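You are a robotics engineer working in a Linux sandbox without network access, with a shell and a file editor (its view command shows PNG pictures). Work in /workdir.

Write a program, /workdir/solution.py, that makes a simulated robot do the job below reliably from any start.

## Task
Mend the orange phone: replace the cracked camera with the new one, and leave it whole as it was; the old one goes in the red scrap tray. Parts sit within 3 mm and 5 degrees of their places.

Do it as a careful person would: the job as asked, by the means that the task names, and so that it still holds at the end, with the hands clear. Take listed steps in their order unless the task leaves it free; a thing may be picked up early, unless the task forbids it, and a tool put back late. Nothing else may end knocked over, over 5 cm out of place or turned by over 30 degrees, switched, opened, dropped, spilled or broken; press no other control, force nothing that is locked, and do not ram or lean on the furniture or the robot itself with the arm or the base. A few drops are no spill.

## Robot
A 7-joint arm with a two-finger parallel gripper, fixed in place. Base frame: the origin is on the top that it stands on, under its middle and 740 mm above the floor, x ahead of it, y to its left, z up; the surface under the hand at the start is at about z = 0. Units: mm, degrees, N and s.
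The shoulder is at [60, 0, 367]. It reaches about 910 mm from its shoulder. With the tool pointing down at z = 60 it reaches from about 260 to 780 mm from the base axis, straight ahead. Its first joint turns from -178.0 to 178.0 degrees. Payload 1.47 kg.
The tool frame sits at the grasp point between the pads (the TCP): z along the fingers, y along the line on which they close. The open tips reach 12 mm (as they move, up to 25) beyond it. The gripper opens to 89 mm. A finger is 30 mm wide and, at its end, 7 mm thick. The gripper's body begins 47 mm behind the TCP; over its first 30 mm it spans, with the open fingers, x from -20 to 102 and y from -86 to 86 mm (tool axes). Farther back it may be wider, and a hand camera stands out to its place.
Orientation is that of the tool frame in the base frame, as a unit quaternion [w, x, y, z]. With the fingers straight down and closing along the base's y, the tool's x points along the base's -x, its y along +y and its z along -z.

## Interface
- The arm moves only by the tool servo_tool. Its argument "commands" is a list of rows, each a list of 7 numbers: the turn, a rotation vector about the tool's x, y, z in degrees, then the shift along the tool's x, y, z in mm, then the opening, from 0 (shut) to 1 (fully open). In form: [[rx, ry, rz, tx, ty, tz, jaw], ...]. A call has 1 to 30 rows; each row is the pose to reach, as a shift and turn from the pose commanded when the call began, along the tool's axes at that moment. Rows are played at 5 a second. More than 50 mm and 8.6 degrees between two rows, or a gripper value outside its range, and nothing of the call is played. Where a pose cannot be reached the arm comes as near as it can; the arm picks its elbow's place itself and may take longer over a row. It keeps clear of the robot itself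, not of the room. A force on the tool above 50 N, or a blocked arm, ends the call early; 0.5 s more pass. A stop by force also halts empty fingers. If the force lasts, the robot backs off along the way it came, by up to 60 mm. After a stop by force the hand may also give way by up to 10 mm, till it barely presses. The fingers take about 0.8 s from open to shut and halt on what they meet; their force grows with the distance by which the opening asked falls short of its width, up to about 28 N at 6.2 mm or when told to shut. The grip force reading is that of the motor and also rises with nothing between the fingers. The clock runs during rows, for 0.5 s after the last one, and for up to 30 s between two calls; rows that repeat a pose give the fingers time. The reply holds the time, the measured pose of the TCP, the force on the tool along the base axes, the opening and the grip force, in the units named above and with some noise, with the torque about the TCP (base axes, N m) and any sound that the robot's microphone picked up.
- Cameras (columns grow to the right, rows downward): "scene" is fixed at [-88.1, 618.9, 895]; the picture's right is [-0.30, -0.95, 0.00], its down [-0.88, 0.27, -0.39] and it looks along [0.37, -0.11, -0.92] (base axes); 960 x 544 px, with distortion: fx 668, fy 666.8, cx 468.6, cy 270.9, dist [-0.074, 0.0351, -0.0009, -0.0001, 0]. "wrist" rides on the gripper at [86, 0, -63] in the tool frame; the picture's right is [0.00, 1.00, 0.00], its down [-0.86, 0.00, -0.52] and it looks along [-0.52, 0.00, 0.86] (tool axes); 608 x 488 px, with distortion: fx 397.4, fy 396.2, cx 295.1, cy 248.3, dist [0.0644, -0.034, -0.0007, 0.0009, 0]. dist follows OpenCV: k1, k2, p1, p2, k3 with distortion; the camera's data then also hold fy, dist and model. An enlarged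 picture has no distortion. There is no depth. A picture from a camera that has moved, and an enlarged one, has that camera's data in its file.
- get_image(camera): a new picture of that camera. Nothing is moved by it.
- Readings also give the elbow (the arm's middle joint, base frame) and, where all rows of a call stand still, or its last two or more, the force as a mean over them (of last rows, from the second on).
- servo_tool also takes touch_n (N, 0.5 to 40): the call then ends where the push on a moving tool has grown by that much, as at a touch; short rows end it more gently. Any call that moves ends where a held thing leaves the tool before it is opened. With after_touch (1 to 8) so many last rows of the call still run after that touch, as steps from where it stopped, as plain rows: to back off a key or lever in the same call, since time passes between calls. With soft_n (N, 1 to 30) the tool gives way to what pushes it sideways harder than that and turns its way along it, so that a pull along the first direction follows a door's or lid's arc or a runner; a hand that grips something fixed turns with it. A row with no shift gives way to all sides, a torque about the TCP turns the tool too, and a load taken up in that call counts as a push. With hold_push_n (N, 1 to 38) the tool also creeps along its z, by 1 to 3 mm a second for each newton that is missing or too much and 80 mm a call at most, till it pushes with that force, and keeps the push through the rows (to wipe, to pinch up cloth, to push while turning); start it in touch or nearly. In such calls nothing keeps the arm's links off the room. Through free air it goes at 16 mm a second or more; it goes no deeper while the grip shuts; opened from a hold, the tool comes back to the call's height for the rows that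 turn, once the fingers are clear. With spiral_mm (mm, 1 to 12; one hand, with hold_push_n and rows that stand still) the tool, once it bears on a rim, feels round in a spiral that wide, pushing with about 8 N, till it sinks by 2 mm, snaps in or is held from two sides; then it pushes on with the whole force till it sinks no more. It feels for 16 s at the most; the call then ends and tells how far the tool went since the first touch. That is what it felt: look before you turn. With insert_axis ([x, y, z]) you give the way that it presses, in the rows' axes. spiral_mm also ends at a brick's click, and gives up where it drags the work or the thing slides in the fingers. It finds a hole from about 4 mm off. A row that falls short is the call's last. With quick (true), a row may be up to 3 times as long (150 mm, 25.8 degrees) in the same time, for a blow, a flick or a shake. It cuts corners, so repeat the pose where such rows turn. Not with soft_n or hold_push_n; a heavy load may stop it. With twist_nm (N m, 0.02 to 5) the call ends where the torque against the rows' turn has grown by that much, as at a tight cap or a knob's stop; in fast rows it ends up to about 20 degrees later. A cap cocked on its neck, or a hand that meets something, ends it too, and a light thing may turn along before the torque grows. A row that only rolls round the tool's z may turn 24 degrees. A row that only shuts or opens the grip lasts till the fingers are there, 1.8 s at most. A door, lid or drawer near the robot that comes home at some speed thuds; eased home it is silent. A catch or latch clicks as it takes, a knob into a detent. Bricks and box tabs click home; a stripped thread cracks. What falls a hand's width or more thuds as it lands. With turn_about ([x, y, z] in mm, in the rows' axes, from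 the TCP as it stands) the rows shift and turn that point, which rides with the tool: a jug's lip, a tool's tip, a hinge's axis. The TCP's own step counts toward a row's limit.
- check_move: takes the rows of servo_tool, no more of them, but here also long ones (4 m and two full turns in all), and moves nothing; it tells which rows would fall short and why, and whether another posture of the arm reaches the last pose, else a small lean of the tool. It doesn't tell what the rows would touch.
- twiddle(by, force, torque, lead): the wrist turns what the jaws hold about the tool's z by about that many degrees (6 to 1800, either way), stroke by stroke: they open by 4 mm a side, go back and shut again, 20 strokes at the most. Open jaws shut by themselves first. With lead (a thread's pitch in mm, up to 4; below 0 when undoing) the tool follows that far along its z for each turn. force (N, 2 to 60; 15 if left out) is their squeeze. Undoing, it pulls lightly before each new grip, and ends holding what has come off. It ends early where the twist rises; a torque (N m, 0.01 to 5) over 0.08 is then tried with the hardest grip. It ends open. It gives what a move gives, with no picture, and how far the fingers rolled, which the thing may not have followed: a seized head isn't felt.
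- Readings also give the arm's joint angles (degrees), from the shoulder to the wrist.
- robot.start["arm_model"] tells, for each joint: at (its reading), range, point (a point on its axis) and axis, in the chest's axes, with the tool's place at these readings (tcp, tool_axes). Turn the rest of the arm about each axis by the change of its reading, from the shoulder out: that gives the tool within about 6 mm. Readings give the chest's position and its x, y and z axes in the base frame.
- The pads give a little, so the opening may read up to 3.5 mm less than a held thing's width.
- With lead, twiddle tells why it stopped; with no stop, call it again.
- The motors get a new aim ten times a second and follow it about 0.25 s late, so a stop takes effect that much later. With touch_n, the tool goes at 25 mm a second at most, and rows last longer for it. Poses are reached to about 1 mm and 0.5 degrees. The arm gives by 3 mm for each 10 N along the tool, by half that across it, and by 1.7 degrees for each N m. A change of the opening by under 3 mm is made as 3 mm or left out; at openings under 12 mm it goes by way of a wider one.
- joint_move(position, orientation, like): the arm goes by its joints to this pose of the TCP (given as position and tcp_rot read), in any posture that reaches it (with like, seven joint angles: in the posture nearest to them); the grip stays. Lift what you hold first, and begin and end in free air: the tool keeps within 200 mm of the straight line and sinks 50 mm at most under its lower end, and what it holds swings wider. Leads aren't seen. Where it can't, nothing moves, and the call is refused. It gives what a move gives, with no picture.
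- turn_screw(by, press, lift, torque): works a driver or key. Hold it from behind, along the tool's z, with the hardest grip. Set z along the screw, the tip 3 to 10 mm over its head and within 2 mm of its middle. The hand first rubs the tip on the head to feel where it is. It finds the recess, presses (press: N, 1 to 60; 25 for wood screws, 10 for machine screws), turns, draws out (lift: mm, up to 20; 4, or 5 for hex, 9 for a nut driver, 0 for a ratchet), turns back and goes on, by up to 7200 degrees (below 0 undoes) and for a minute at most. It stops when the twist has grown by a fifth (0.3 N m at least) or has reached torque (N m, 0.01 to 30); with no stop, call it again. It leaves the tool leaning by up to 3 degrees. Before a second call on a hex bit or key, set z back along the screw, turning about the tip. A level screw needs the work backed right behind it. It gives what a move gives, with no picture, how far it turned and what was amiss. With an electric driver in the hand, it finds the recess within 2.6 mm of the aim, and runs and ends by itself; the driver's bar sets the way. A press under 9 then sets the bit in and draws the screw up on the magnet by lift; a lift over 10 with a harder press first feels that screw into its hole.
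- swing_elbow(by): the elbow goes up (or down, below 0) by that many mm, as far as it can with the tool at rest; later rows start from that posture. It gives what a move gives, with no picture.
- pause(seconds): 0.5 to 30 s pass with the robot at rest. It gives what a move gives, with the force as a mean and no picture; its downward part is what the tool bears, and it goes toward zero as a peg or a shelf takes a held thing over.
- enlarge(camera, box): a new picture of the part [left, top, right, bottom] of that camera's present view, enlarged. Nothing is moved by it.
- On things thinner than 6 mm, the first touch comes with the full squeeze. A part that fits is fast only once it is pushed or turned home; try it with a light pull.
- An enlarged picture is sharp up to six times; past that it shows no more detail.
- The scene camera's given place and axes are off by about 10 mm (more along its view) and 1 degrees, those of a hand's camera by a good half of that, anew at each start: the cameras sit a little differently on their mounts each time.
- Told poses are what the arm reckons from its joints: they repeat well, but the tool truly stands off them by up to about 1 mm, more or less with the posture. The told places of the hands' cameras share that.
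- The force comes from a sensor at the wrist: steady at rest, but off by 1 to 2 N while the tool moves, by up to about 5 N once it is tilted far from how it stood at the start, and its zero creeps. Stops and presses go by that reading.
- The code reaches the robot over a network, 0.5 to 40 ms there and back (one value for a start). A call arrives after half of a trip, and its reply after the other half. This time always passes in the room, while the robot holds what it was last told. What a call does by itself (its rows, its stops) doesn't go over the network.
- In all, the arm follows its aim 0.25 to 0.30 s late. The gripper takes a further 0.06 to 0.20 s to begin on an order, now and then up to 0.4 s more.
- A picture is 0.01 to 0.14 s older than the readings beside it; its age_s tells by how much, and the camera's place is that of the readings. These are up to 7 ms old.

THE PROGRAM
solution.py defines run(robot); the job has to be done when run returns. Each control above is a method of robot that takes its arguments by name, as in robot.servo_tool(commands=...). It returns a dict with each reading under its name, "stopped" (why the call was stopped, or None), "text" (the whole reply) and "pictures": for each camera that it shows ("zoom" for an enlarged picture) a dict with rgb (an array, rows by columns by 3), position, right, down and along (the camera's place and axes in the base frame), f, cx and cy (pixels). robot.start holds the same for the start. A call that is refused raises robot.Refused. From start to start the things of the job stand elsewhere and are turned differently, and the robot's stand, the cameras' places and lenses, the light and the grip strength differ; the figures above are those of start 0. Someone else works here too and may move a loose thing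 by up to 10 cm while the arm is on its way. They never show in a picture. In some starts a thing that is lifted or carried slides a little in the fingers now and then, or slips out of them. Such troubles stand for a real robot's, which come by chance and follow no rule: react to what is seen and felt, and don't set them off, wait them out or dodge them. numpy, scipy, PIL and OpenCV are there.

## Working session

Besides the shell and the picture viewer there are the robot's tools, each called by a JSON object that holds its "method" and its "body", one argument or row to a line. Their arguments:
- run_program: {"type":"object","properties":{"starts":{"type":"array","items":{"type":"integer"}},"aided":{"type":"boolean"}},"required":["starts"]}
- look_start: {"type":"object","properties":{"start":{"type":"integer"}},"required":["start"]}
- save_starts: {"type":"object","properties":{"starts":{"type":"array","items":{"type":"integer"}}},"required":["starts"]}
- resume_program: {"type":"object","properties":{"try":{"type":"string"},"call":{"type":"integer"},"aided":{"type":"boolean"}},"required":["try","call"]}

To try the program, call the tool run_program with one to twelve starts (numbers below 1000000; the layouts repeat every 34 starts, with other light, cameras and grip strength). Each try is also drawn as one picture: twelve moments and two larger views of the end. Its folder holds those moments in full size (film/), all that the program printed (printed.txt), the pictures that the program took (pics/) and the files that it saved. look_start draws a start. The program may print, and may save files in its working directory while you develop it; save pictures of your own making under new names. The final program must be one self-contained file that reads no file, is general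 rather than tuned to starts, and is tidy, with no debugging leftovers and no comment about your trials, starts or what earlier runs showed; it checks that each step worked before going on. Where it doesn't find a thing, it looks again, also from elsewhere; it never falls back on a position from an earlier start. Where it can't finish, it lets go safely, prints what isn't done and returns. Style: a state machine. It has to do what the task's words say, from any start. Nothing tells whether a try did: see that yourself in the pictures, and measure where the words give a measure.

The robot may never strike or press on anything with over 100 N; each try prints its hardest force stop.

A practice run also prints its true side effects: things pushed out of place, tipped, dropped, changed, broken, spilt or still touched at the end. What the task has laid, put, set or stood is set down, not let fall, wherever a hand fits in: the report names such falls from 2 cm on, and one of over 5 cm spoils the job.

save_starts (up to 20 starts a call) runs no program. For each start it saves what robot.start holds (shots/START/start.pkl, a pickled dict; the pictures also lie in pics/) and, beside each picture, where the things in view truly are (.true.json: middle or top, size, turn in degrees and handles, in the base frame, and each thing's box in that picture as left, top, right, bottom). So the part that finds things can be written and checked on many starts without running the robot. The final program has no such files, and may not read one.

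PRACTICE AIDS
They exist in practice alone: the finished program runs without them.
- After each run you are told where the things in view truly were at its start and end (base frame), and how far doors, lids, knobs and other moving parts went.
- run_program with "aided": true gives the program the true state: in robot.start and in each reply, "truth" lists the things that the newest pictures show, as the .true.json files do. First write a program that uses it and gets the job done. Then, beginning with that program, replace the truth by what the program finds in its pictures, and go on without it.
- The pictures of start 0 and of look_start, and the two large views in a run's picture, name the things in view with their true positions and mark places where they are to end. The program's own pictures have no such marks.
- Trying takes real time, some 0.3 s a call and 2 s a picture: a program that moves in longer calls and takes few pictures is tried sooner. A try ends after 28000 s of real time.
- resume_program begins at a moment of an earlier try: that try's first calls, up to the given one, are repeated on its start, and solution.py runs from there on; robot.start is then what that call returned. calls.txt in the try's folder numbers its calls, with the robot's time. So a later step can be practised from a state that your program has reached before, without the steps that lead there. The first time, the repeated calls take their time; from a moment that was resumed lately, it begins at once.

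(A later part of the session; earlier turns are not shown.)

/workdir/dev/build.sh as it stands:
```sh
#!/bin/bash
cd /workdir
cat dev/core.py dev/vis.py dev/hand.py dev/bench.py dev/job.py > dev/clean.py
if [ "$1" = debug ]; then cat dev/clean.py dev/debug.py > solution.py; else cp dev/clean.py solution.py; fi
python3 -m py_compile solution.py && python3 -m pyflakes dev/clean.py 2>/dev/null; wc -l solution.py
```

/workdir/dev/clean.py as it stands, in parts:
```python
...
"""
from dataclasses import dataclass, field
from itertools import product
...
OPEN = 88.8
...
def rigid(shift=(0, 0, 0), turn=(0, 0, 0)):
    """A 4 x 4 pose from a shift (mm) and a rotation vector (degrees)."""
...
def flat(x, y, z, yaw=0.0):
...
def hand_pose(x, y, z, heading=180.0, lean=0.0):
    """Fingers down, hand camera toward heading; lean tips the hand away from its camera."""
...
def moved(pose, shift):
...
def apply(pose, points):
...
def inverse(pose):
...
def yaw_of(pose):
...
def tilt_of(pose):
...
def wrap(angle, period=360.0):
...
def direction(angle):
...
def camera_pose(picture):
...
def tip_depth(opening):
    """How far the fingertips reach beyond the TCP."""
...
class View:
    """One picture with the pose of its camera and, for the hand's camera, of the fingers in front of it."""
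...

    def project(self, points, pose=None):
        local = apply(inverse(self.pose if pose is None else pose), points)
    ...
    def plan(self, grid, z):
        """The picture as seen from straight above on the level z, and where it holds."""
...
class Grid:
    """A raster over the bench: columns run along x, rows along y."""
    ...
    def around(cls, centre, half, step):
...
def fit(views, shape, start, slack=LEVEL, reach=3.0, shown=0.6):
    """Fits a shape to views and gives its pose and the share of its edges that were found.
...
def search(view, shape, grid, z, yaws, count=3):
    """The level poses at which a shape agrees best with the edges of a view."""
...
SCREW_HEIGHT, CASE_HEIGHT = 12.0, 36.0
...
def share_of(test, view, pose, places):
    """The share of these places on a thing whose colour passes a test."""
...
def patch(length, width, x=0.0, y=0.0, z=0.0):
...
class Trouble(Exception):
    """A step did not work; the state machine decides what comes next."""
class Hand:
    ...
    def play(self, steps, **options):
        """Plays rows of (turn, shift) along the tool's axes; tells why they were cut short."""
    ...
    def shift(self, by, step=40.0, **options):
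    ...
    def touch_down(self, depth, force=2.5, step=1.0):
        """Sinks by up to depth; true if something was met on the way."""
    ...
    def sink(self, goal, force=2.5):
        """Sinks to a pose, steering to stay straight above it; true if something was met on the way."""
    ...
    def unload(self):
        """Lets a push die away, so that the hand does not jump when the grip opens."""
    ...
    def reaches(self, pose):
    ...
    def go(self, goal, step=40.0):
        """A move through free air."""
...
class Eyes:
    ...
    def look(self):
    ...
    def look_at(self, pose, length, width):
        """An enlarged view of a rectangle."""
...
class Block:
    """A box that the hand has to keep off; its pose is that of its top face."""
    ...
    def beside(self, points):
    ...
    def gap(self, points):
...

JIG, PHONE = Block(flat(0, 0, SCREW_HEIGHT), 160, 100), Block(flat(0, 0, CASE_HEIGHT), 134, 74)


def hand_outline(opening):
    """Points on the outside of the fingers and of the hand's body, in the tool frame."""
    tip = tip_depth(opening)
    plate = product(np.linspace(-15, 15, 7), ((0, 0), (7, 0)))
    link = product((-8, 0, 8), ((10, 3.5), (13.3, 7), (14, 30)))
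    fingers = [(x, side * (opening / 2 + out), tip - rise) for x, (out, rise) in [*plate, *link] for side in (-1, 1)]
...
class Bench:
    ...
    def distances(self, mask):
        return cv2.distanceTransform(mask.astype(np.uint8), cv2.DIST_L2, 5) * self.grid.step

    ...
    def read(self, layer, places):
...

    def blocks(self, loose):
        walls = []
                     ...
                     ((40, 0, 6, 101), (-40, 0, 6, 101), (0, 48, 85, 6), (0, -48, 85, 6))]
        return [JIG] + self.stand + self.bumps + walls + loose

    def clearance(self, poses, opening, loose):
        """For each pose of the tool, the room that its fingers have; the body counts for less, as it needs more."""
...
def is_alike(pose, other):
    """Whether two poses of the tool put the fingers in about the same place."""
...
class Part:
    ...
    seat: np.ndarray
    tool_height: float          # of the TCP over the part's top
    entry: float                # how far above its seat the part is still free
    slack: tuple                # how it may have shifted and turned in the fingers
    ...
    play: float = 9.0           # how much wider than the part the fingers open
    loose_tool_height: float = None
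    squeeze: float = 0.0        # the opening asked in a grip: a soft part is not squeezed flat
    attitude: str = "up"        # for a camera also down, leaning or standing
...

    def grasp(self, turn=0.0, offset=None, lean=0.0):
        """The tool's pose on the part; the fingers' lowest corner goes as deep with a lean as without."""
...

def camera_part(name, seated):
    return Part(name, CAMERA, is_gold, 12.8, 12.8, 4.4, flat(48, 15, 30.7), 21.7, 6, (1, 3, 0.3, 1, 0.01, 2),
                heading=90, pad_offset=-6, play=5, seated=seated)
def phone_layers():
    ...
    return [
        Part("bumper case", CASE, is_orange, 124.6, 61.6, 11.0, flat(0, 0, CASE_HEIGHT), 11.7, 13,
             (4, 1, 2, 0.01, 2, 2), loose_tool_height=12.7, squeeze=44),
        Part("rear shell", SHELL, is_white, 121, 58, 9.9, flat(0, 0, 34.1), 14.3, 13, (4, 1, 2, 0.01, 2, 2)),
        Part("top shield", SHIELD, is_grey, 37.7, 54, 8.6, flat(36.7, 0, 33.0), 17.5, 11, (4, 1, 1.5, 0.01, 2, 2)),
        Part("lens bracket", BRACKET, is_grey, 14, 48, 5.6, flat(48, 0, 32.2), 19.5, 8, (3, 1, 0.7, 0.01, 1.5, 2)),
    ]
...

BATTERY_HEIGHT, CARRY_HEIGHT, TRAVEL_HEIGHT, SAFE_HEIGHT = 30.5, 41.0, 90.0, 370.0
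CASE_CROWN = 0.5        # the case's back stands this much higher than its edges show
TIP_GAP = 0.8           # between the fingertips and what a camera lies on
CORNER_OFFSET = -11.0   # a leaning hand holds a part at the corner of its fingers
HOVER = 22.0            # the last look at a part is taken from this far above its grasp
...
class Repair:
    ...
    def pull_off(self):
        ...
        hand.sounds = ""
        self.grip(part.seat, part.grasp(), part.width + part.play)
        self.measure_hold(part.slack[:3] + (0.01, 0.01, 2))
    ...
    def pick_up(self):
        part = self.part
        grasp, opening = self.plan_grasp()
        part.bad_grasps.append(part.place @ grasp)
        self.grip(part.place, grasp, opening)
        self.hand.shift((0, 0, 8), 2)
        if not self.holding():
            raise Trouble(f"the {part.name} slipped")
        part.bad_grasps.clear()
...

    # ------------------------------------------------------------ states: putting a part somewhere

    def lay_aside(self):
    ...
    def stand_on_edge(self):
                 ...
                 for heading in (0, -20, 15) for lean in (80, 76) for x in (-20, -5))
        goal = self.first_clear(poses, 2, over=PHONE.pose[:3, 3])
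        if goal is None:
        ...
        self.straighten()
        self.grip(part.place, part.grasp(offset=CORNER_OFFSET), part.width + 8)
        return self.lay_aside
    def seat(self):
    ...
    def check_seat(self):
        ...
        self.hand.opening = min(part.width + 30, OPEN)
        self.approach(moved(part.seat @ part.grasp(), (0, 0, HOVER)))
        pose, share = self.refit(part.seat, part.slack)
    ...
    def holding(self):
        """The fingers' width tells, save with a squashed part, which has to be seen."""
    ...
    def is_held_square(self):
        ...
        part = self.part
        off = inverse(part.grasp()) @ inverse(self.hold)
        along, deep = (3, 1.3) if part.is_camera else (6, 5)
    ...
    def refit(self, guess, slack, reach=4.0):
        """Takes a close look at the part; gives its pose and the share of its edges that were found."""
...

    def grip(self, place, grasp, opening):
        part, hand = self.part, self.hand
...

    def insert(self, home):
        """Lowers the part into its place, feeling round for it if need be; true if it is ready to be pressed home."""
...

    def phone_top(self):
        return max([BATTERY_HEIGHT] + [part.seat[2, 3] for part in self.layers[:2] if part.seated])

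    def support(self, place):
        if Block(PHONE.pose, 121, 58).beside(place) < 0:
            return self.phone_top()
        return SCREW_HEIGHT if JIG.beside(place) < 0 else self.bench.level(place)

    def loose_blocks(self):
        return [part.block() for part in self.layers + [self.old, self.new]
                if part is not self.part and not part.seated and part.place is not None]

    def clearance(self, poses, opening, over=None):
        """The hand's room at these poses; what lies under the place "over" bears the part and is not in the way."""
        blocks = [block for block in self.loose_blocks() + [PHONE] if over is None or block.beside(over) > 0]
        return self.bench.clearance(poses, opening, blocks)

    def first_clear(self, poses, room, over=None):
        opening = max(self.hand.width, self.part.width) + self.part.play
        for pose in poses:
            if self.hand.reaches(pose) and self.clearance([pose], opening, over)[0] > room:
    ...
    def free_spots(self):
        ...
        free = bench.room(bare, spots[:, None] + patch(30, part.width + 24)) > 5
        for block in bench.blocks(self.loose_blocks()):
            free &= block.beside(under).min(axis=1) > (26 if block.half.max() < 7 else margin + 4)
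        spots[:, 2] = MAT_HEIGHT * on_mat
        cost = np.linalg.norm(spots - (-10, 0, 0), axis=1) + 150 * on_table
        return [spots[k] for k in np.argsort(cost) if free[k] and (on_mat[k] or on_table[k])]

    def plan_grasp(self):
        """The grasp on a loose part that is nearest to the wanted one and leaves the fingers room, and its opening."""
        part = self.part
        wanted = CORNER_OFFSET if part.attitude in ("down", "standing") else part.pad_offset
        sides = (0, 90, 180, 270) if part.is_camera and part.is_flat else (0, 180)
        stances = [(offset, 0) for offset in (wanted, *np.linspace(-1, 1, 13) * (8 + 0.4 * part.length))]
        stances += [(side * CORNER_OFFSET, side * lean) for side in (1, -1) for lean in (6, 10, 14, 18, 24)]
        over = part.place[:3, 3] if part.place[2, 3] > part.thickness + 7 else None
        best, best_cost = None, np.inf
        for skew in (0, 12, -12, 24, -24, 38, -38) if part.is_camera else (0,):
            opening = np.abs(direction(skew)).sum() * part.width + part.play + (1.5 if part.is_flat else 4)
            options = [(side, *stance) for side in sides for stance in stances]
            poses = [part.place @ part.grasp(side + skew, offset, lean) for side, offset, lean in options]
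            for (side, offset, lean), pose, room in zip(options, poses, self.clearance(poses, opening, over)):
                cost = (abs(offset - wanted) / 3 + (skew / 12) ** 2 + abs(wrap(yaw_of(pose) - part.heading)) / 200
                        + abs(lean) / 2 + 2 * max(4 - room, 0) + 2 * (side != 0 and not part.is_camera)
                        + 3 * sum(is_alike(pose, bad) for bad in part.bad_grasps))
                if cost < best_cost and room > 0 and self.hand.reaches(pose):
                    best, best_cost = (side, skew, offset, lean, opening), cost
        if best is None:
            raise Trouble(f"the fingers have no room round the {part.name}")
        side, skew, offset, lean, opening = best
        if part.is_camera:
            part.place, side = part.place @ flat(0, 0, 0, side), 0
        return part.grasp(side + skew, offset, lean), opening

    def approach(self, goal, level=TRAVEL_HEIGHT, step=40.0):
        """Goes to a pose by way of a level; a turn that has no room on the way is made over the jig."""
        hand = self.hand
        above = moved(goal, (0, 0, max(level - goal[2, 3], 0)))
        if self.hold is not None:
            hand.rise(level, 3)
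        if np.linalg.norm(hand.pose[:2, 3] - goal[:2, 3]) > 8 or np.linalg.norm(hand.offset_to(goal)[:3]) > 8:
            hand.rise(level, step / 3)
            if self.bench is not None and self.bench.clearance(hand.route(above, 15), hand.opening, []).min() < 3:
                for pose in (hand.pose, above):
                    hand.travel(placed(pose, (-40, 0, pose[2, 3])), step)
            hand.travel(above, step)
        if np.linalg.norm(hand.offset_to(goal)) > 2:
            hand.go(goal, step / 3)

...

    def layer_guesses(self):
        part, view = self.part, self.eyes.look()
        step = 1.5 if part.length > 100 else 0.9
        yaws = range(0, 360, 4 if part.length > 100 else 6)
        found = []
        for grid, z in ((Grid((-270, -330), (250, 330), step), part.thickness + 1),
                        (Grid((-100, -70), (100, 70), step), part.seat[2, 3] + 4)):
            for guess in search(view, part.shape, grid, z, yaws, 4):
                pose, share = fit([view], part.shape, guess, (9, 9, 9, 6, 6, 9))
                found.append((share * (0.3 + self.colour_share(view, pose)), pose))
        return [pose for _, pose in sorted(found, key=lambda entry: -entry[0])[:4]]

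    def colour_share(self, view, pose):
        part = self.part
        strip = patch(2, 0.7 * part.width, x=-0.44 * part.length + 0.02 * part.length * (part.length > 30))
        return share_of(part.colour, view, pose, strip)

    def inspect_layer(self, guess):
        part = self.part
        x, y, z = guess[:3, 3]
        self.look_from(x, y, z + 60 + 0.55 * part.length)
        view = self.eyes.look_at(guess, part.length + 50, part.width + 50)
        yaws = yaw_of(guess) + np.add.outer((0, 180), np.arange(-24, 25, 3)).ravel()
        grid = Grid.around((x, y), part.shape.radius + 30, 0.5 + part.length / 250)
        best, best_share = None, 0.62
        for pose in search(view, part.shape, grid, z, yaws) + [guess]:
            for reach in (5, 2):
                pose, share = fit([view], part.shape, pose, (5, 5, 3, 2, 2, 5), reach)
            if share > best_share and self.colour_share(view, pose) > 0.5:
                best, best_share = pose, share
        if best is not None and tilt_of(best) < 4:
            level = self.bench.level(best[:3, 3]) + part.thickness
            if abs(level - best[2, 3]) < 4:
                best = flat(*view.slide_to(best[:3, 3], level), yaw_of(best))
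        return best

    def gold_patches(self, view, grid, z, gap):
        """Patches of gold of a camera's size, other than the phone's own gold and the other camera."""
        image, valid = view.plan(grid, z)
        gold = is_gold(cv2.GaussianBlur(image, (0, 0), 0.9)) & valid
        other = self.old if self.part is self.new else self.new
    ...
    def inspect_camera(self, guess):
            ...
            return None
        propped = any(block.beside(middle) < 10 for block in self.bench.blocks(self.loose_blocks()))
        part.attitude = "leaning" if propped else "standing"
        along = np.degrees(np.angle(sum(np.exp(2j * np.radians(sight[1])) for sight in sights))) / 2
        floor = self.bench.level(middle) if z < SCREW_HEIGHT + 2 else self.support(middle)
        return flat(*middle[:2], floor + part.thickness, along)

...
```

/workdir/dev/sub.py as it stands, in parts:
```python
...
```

```bash
cd /workdir; cat > /tmp/a.py <<'EOF'
exec(open('/workdir/dev/replay.py').read())
r=Run('054_start1',True)
D=pickle.load(open('/workdir/runs/058_start1/f.pkl','rb'))
seen={}
for p,tr in D:
    for t in tr: seen[t['name']]=t
F=flat(520,-220,0,-90)
for n,t in seen.items():
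    c=apply(inverse(F),t['centre'])
    if abs(c[0])<80 and abs(c[1])<50: print(n,c,t['size'],t['foot_top_z'])
def V(p):
    told=inverse(r.frame)@camera_pose(p); return View(p,told@r.error,told@inverse(MOUNT),OPEN,r.gains)
ims=[]
for k,z in ((6,30.5),(6,24),(4,24),(2,24)):
    g=Grid((-90,-55),(90,55),0.2); im,_=V(D[k][0]).plan(g,z); im=np.clip((im/255)**0.7*255,0,255).astype(np.uint8).copy()
    for a in range(25,im.shape[0],50): im[a,::5]=(255,0,0)
    for a in range(0,im.shape[1],50): im[::5,a]=(255,0,0)
    ims.append(im[::-1].copy())
sheet(ims,2)
EOF
python3 /tmp/a.py
```

```text
054_start1 error [-2.41  3.42 -9.35 -0.13  0.43  0.62] jig [ 1.88  2.14  0.    0.    0.   -0.35] share 0.91
opened chassis [ 0.  0. 23.] [58.0, 121.0, 6.0] [20.0, 27.0]
customer board [37. -0. 26.] [49.0, 38.0, 4.0] [24.0, 28.0]
lower board [-48.   0.  26.] [49.0, 17.0, 4.0] [24.0, 28.0]
fitted battery [-11.   0.  28.] [49.0, 54.0, 8.0] [24.0, 32.0]
speaker box [-48.   0.  29.] [54.0, 17.0, 9.0] [24.0, 34.0]
second camera [48. -1. 29.] [11.0, 11.0, 5.0] [27.0, 31.0]
third camera [ 48. -14.  29.] [9.0, 9.0, 5.0] [27.0, 31.0]
chip can [26. 12. 29.] [18.0, 11.0, 4.0] [27.0, 31.0]
sim reader [ 26. -12.  29.] [15.0, 11.0, 4.0] [27.0, 31.0]
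cracked camera [48. 15. 29.] [13.0, 13.0, 5.0] [27.0, 31.0]Traceback (most recent call last):
  File "/tmp/a.py", line 9, in <module>
    c=apply(inverse(F),t['centre'])
                       ~^^^^^^^^^^
KeyError: 'centre'
```

View /tmp/m1.png

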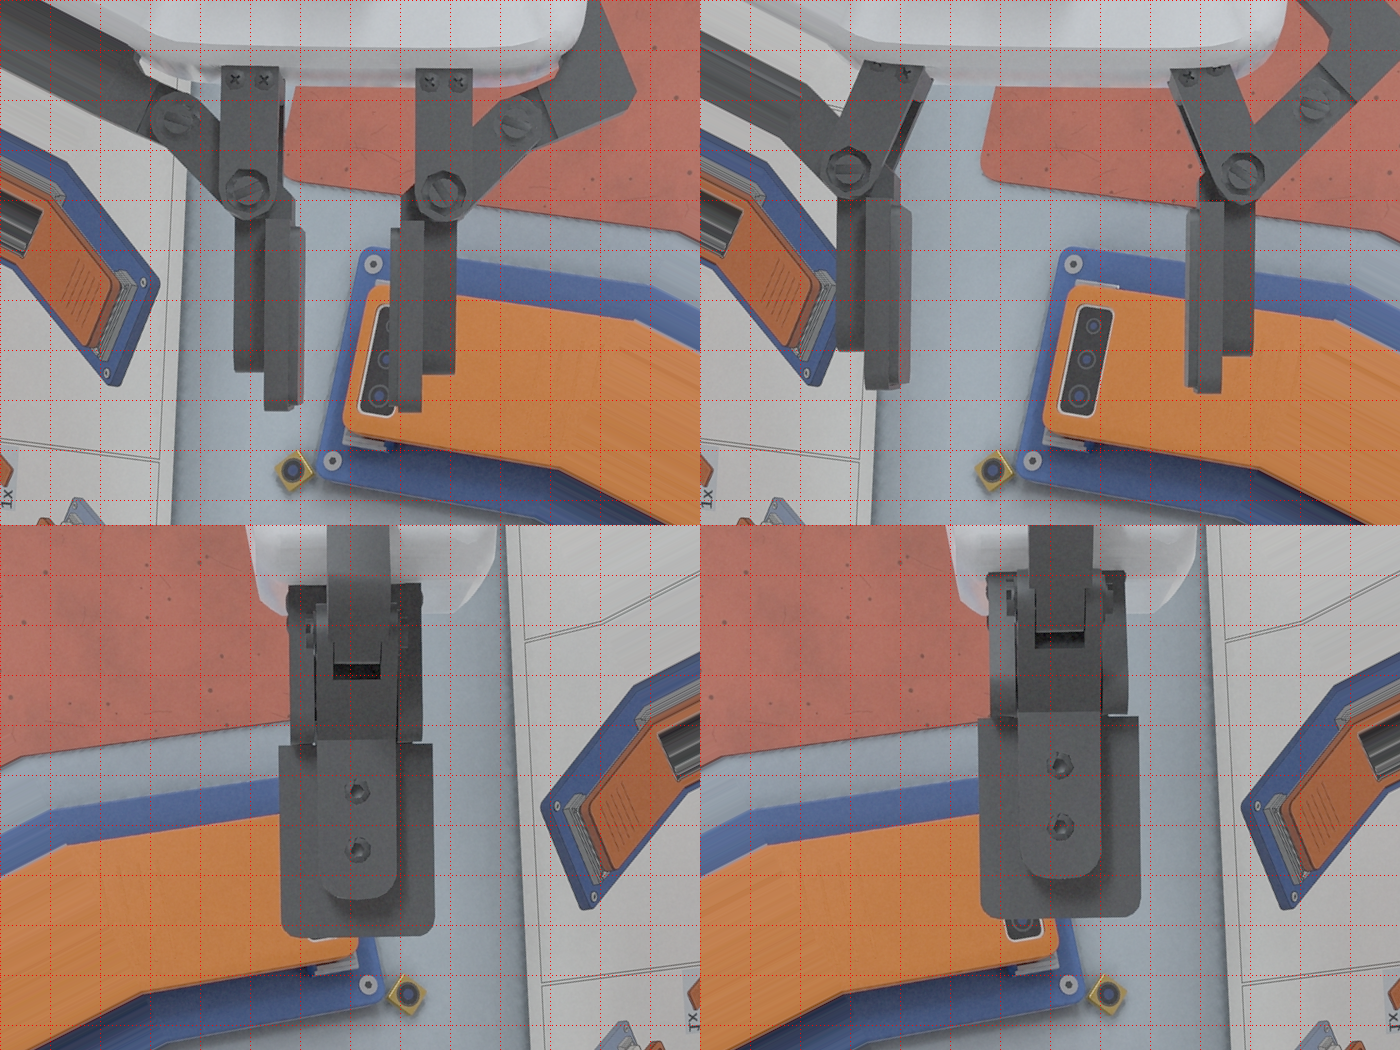

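```bash
cd /workdir; sed -i "s/^for n,t in seen.items():/for n,t in []:/" /tmp/a.py; sed -i 's/^sheet(ims,2)/sheet([cv2.resize(i,None,fx=0.85,fy=0.85,interpolation=cv2.INTER_AREA) for i in ims],2)/' /tmp/a.py; python3 /tmp/a.py
```

```text
054_start1 error [-2.41  3.42 -9.35 -0.13  0.43  0.62] jig [ 1.88  2.14  0.    0.    0.   -0.35] share 0.91
```

View /tmp/m1.png

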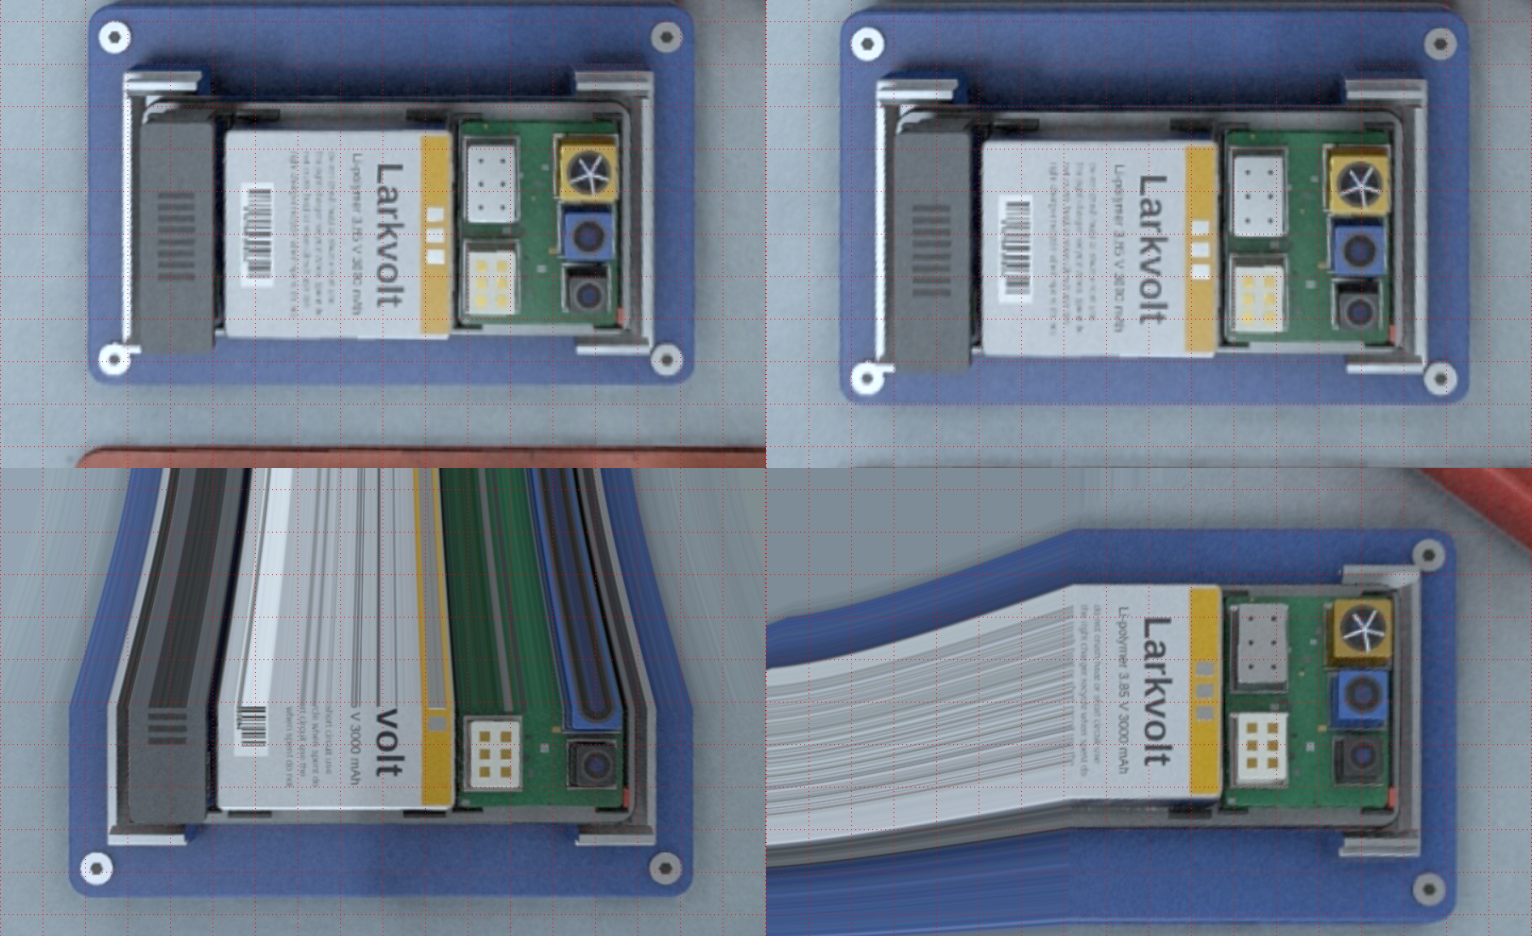

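```bash
cd /workdir/dev; cp job.py job_v5.py; cp bench.py bench_v5.py; python3 - <<'EOF'
from sub import sub
# ---- core
sub('core','from dataclasses import','from copy import copy\nfrom dataclasses import')
sub('core','''    def project(self, points, pose=None):''','''    def within(self, frame):
        """The same view, told in another frame."""
        view = copy(self)
        view.pose, view.tool = inverse(frame) @ self.pose, inverse(frame) @ self.tool
        return view

    def project(self, points, pose=None):''')
# ---- bench
sub('bench','''JIG, PHONE = Block(flat(0, 0, SCREW_HEIGHT), 160, 100), Block(flat(0, 0, CASE_HEIGHT), 134, 74)
''','''JIG, PHONE = Block(flat(0, 0, SCREW_HEIGHT), 160, 100), Block(flat(0, 0, CASE_HEIGHT), 134, 74)
PHONE_BODY = [
    Block(flat(-55, 0, 24), 20, 68), Block(flat(55, 0, 24), 20, 68),                # the jig's clamps
    Block(flat(0, 0, 27), 121, 58), Block(flat(-48, 0, 33.3), 17, 54),              # chassis, speaker box
    Block(flat(-11, 0, 31.3), 54, 49), Block(flat(26, 0.7, 30.7), 11, 42),          # battery, chip can and SIM reader
    Block(flat(48, -7, 30.7), 11, 24),                                              # the other two cameras
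]
''')
sub('bench','''cv2.DIST_L2, 5) * self.grid.step''','''cv2.DIST_L2, 5).clip(0, 999) * self.grid.step''')
s=open('bench.py').read()
i=s.index('    def clearance(self, poses')
s=s[:i]+'''    def gaps(self, points, others):
        """How much room there is round each of these points."""
        behind_leaflet = points - np.maximum(points[..., 2:], 0) * [0.3, 0, 0]
        return np.min([self.read(self.tall_gap, behind_leaflet)]
                      + [block.gap(points) for block in self.blocks(others)], axis=0)

    def clearance(self, poses, opening, others):
        """For each pose of the tool, the room that its fingers have; the body counts for less, as it needs more."""
        fingers, body = hand_outline(opening)
        poses = np.asarray(poses)
        points = np.einsum("nij,pj->npi", poses[:, :3, :3], np.vstack([fingers, body])) + poses[:, None, :3, 3]
        gaps = self.gaps(points, others)
        gaps[:, len(fingers):] -= 5
        return gaps.min(axis=1)
'''
s=s.replace('def blocks(self, loose):','def blocks(self, others):').replace('self.bumps + walls + loose','self.bumps + walls + others')
open('bench.py','w').write(s)
# ---- job: Part
sub('job','''    tool_height: float          # of the TCP over the part's top
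''','''    bite: float                 # how far the fingertips reach below the part's top
''')
sub('job','''    loose_tool_height: float = None
''','''    loose_bite: float = None
''')
s=open('job.py').read()
i=s.index('    def grasp(self, turn'); j=s.index('def camera_part')
s=s[:i]+'''    def span(self, turn):
        return self.length if round(turn / 90) % 2 else self.width

    def grasp(self, place, turn=0.0, offset=None, lean=0.0):
        """The tool's pose on the part lying at a place; no fingertip comes nearer to its floor for a lean or tilt."""
        half, depth = self.span(turn) / 2, tip_depth(self.span(turn))
        bite = self.bite if self.seated or self.loose_bite is None else self.loose_bite
        slope = np.degrees(np.arcsin((place @ flat(0, 0, 0, self.heading + turn))[2, 0]))
        pose = place @ hand_pose(0, 0, 0, self.heading + turn, lean - slope)
        pad = apply(pose, (self.pad_offset if offset is None else offset, 0, depth))
        pose = moved(pose, apply(place, (0, 0, -bite)) - pad)
        lowest = apply(pose, list(product((-15, 15), (-half, half), (depth,))))[:, 2].min()
        floor = apply(place, self.corners())[:, 2].min()
        return moved(pose, (0, 0, max(floor + self.thickness - bite - lowest, 0)))

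    def corners(self):
        return np.array(list(product((-0.5, 0.5), (-0.5, 0.5), (0, -1)))) * (self.length, self.width, self.thickness)

    def rim(self):
        """Places on the top face, just inside its edge."""
        inset = 1 + 0.08 * self.length
        places = patch(self.length - inset, self.width - inset)
        return places[np.any(np.abs(places[:, :2]) == np.abs(places[:, :2]).max(axis=0), axis=1)]

    def block(self):
        pose = self.seat if self.seated else self.place
        return Block(flat(*pose[:3, 3], yaw_of(pose)), self.length, self.width)


'''+s[j:]
open('job.py','w').write(s)
sub('job','flat(48, 15, 30.7), 21.7, 6,','flat(48, 15, 30.7), 3.5, 6,')
sub('job','''flat(0, 0, CASE_HEIGHT), 11.7, 13,
             (4, 1, 2, 0.01, 2, 2), loose_tool_height=12.7, squeeze=44),''','''flat(0, 0, CASE_HEIGHT), 9.15, 13,
             (4, 1, 2, 0.01, 2, 2), loose_bite=8.15, squeeze=44),''')
sub('job','flat(0, 0, 34.1), 14.3, 13,','flat(0, 0, 34.1), 7.2, 13,')
sub('job','flat(36.7, 0, 33.0), 17.5, 11,','flat(36.7, 0, 33.0), 4.8, 11,')
sub('job','flat(48, 0, 32.2), 19.5, 8,','flat(48, 0, 32.2), 3.65, 8,')
sub('job','self.grip(part.seat, part.grasp(), part.width + part.play)','self.grip(part.seat, part.grasp(part.seat), part.width + part.play)')
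sub('job','self.grip(part.place, part.grasp(offset=CORNER_OFFSET), part.width + 8)','self.grip(part.place, part.grasp(part.place, offset=CORNER_OFFSET), part.width + 8)')
sub('job','self.approach(moved(part.seat @ part.grasp(), (0, 0, HOVER)))','self.approach(moved(part.grasp(part.seat), (0, 0, HOVER)))')
sub('job','off = inverse(part.grasp()) @ inverse(self.hold)','off = inverse(self.hold @ part.grasp(np.eye(4)))')
sub('job','''        grasp, opening = self.plan_grasp()
        part.bad_grasps.append(part.place @ grasp)
        self.grip(part.place, grasp, opening)
''','''        grasp, opening = self.plan_grasp()
        if grasp is None:
            return self.drag_clear
        part.bad_grasps.append(grasp)
        self.grip(part.place, grasp, opening)
''')
sub('job','''    # ------------------------------------------------------------ states: putting a part somewhere
''','''    def drag_clear(self):
        """Where the fingers have no room round a part, they rest on it and slide it into the open."""
        part, hand = self.part, self.hand
        start, way = self.plan_drag()
        hand.opening = 0
        self.approach(moved(start, (0, 0, 12)))
        if not hand.touch_down(16, 2):
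            raise Trouble(f"the {part.name} was not felt")
        count = int(np.linalg.norm(way) / 2)
        hand.play([np.r_[0, 0, 0, way @ hand.pose[:3, :3] * k / count] for k in range(1, count + 1)], hold_push_n=3)
        hand.unload()
        hand.shift((0, 0, 20), 5)
        part.place = moved(part.place, way)
        return self.choose_step

    # ------------------------------------------------------------ states: putting a part somewhere
''')
s=open('job.py').read()
i=s.index('    def grip(self, place'); j=s.index('    def insert(self')
s=s[:i]+'''    def grip(self, place, goal, opening):
        part, hand = self.part, self.hand
        hand.opening = opening
        self.approach(moved(goal, (0, 0, HOVER)))
        if part.is_flat:
            seen, share = self.refit(place, (4, 4, 0.01 if part.seated else part.slack[2], 0.01, 0.01, 4))
            if share < 0.5:
                raise Trouble(f"the {part.name} is not where it was")
            place, goal = seen, seen @ inverse(place) @ goal
        hand.go(moved(goal, (0, 0, part.thickness + 5 if part.is_flat else 16)), 10)
        doubt = part.is_camera * (1.7 if JIG.beside(place[:3, 3]) < 15 else 4.5)
        if hand.sink(moved(goal, (0, 0, -doubt - TIP_GAP * part.is_camera)), 3):
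            early = hand.height + TIP_GAP - goal[2, 3]
            if early > 4.4:
                raise Trouble(f"a finger met something beside the {part.name}")
            if early < 1.2:
                hand.shift((0, 0, TIP_GAP))
                place = moved(place, (0, 0, early * part.is_camera))
        hand.close(part.squeeze)
        self.hold = inverse(hand.pose) @ place
        if not self.holding() or hand.width > max(opening - 3, 19):
            raise Trouble(f"the fingers missed the {part.name}")

'''+s[j:]
i=s.index('    def phone_top(self)'); j=s.index('    def first_clear(self')
s=s[:i]+'''    def phone_top(self):
        return max([BATTERY_HEIGHT] + [part.seat[2, 3] for part in self.layers[:2] if part.seated])

    def others(self):
        """The phone and the parts, but for the one being worked on."""
        return PHONE_BODY + [part.block() for part in self.layers + [self.old, self.new]
                             if part is not self.part and (part.seated or part.place is not None)]

    def support(self, place):
        """The height of what a thing at this place lies on."""
        return max([self.bench.level(place)] + [block.pose[2, 3] for block in [JIG] + self.others()
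                                                if block.beside(place) < 1.5 and block.pose[2, 3] < place[2] + 1])

    def clearance(self, poses, opening, over=None):
        """The hand's room at these poses; what lies under the place "over" bears the part and is not in the way."""
        blocks = [block for block in self.others()
                  if over is None or block.beside(over) > 0 or block.pose[2, 3] > over[2]]
        return self.bench.clearance(poses, opening, blocks)

'''+s[j:]
i=s.index('    def plan_grasp(self)'); j=s.index('    def approach(self')
s=s[:i]+'''    def plan_grasp(self):
        """The grasp on a loose part that is nearest to the wanted one and leaves the fingers room, and its opening."""
        part = self.part
        wanted = CORNER_OFFSET if part.attitude in ("down", "standing") else part.pad_offset
        sides = (0, 180) if part.length > 75 or part.is_camera and not part.is_flat else (0, 90, 180, 270)
        lifts = (0, 1.5, 3, 4.5)[:2 if part.is_flat else 4] if PHONE.beside(part.place[:3, 3]) < 0 else (0,)
        over = apply(part.place, (0, 0, 1.5 - part.thickness))
        best, best_cost = (None, None, None), np.inf
        for side, skew in product(sides, (0, 12, -12, 24, -24, 38, -38) if part.is_camera else (0,)):
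            span = part.span(side)
            opening = np.abs(direction(skew)).sum() * span + part.play + (1.5 if part.is_flat else 4)
            stances = [(offset, 0) for offset in (wanted, *np.linspace(-1, 1, 13) * (8 + 0.4 * part.span(side + 90)))]
            stances += [(way * CORNER_OFFSET, way * lean) for way in (1, -1) for lean in (6, 10, 14, 18, 24)]
            options = list(product(stances, lifts))
            poses = [moved(part.grasp(part.place, side + skew, *stance), (0, 0, lift)) for stance, lift in options]
            rooms = np.where(self.clearance(poses, span - 1, over) > 0, self.clearance(poses, opening, over), 0)
            for ((offset, lean), lift), pose, room in zip(options, poses, rooms):
                cost = (abs(offset - wanted) / 3 + (skew / 12) ** 2 + abs(lean) / 2 + 3 * lift + 2 * max(4 - room, 0)
                        + abs(wrap(yaw_of(pose) - part.heading)) / 200 + 20 * abs(pose[2, 1])
                        + 2 * (side != 0 and not part.is_camera)
                        + 3 * sum(is_alike(pose, bad) for bad in part.bad_grasps))
                if cost < best_cost and room > 0 and abs(pose[2, 1]) < 0.5 and self.hand.reaches(pose):
                    best, best_cost = (pose, opening, side), cost
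        pose, opening, side = best
        if part.is_camera and pose is not None:
            part.place = part.place @ flat(0, 0, 0, side)
        return pose, opening

    def plan_drag(self):
        """A pose with the shut fingers on top of the part, and a way along which both have room."""
        part = self.part
        top = part.place[:3, 3] + (0, 0, (part.width - part.thickness) * (part.attitude == "standing"))
        body = apply(part.place, patch(0.8 * part.length, 0.8 * part.width, z=1 - part.thickness))
        ways = np.array([(*(length * direction(angle)), 0) for angle in range(0, 360, 15) for length in (14, 28, 44, 58)])
        shares = np.linspace(0, 1, 7)[:, None]
        gaps = self.bench.gaps((ways[:, None] * shares)[:, :, None] + body, self.others()).min(axis=2)
        gains = np.minimum(gaps[:, -1], 22) - gaps[:, 0] - 0.05 * np.linalg.norm(ways, axis=1)
        open_ways = (gaps.min(axis=1) > np.minimum(gaps[:, 0], 2) - 1) & (gains > 2)
        poses = [hand_pose(*top + (0, 0, tip_depth(0)), heading) @ flat(x, y, 0)
                 for x, y in product((0, -6, 6, -11, 11), (0, -4, 4)) for heading in range(30, 331, 15)]
        poses = [pose for pose in poses if self.hand.reaches(pose)]
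        for way in ways[open_ways][np.argsort(-gains[open_ways])] if poses else ():
            rooms = np.min([self.clearance([moved(pose, shift) for pose in poses], 0) for shift in shares * way], axis=0)
            if rooms.max() > 1:
                return poses[np.argmax(np.minimum(rooms, 3))], way
        raise Trouble(f"the fingers have no room round the {part.name}")

'''+s[j:]
i=s.index('    def layer_guesses(self)'); j=s.index('    def gold_patches(self')
s=s[:i]+'''    def layer_guesses(self):
        """Looks for the part lying on the bench or on the phone, or leaning on one of the phone's sides."""
        part = self.part
        step = 1.5 if part.length > 100 else 0.9
        yaws = range(0, 360, 4 if part.length > 100 else 6)
        wide, close = self.eyes.look(), self.eyes.look_at(JIG.pose, 190 + part.length, 160 + part.length)
        planes = [(wide, flat(0, 0, part.thickness + 1), Grid((-270, -330), (250, 330), step)),
                  (close, flat(0, 0, part.seat[2, 3] + 4), Grid((-100, -70), (100, 70), step))]
        planes += [(close, flat(*(np.array([72, 42]) * direction(side)), 23, side) @ rigid(turn=(0, tilt, 0)),
                    Grid((-60, -110), (75, 110), step)) for side in (0, 90, 180, 270) for tilt in (18, 38)]
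        found = []
        for view, plane, grid in planes:
            for guess in search(view.within(plane), part.shape, grid, 0, yaws, 4 if view is wide else 2):
                pose, share = fit([view], part.shape, plane @ guess, (9, 9, 9, 7, 7, 9))
                if self.bench.read(self.bench.tall_gap, pose[:3, 3]) > 4:
                    found.append((share * (0.3 + share_of(part.colour, view, pose, part.rim())), pose))
        guesses = []
        for _, pose in sorted(found, key=lambda entry: -entry[0]):
            if all(np.abs(apply(pose, part.corners()) - apply(other, part.corners())).max() > 8 for other in guesses):
                guesses.append(pose)
        return guesses[:4]

    def inspect_layer(self, guess):
        """The pose of the wanted layer if it lies near the guess; notes its attitude."""
        part = self.part
        x, y, z = guess[:3, 3]
        views = []
        for side in (-1, 1):
            self.look_from(x, y + 25 * side, z + 75 + 0.5 * part.length)
            views.append(self.eyes.look_at(guess, part.length + 50, part.width + 50))
        yaws = np.add.outer((0, 180), np.arange(-24, 25, 3)).ravel()
        grid = Grid.around((0, 0), part.shape.radius + 30, 0.5 + part.length / 250)
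        best, best_share = None, 0.62
        for view in views:
            for pose in search(view.within(guess), part.shape, grid, 0, yaws, 2):
                pose, _ = fit([view], part.shape, guess @ pose, (5, 5, 5, 5, 5, 5), 4)
                for reach in (5, 2):
                    pose, share = fit(views, part.shape, pose, (5, 5, 5, 3, 3, 5), reach)
                if share > best_share and self.is_plausible(views, pose):
                    best, best_share = pose, share
        if best is None:
            return None
        part.attitude = "up" if tilt_of(best) < 12 else "leaning"
        level = self.bench.level(best[:3, 3]) + part.thickness
        lies_flat = tilt_of(best) < 4 and abs(level - best[2, 3]) < 3
        return flat(*best[:2, 3], level, yaw_of(best)) if lies_flat else best

    def is_plausible(self, views, pose):
        """Whether the layer could lie in this pose, and shows its colour there."""
        part = self.part
        rim = apply(pose, part.rim())
        sunk = any(np.any((block.beside(rim) < -2) & (rim[:, 2] < block.pose[2, 3] - 1))
                   for block in [JIG] + self.others())
        lowest = apply(pose, part.corners())[:, 2].min()
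        coloured = np.mean([share_of(part.colour, view, pose, part.rim()) for view in views])
        return not sunk and self.bench.level(pose[:3, 3]) - 3.5 < lowest < CASE_HEIGHT + 3 and coloured > 0.65

'''+s[j:]
open('job.py','w').write(s)
sub('job','for block in bench.blocks(self.loose_blocks()):','for block in bench.blocks(self.others()):')
sub('job','''        cost = np.linalg.norm(spots - (-10, 0, 0), axis=1) + 150 * on_table
''','''        cost = (np.linalg.norm(spots - (-10, 0, 0), axis=1) + 150 * on_table
                + 2 * np.maximum(50 - JIG.beside(under).min(axis=1), 0))
''')
sub('job','''self.bench.blocks(self.loose_blocks()))
        part.attitude''','''self.bench.blocks(self.others()))
        part.attitude''')
sub('job','''        floor = self.bench.level(middle) if z < SCREW_HEIGHT + 2 else self.support(middle)
        return flat(*middle[:2], floor + part.thickness, along)''','''        return flat(*middle[:2], self.support(middle - (0, 0, 2)) + part.thickness, along)''')
sub('job','goal = self.first_clear(poses, 2, over=PHONE.pose[:3, 3])','goal = self.first_clear(poses, 2, over=PHONE.pose[:3, 3] + (0, 0, 2))')
sub('job','BATTERY_HEIGHT, CARRY_HEIGHT, TRAVEL_HEIGHT, SAFE_HEIGHT = 30.5,','BATTERY_HEIGHT, CARRY_HEIGHT, TRAVEL_HEIGHT, SAFE_HEIGHT = 31.3,')
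EOF
cd ..; dev/build.sh; grep -n "loose_blocks\|colour_share\|tool_height" dev/clean.py; awk 'length>120' dev/clean.py
```

```text
1690 solution.py
        ways = np.array([(*(length * direction(angle)), 0) for angle in range(0, 360, 15) for length in (14, 28, 44, 58)])
            rooms = np.min([self.clearance([moved(pose, shift) for pose in poses], 0) for shift in shares * way], axis=0)
```

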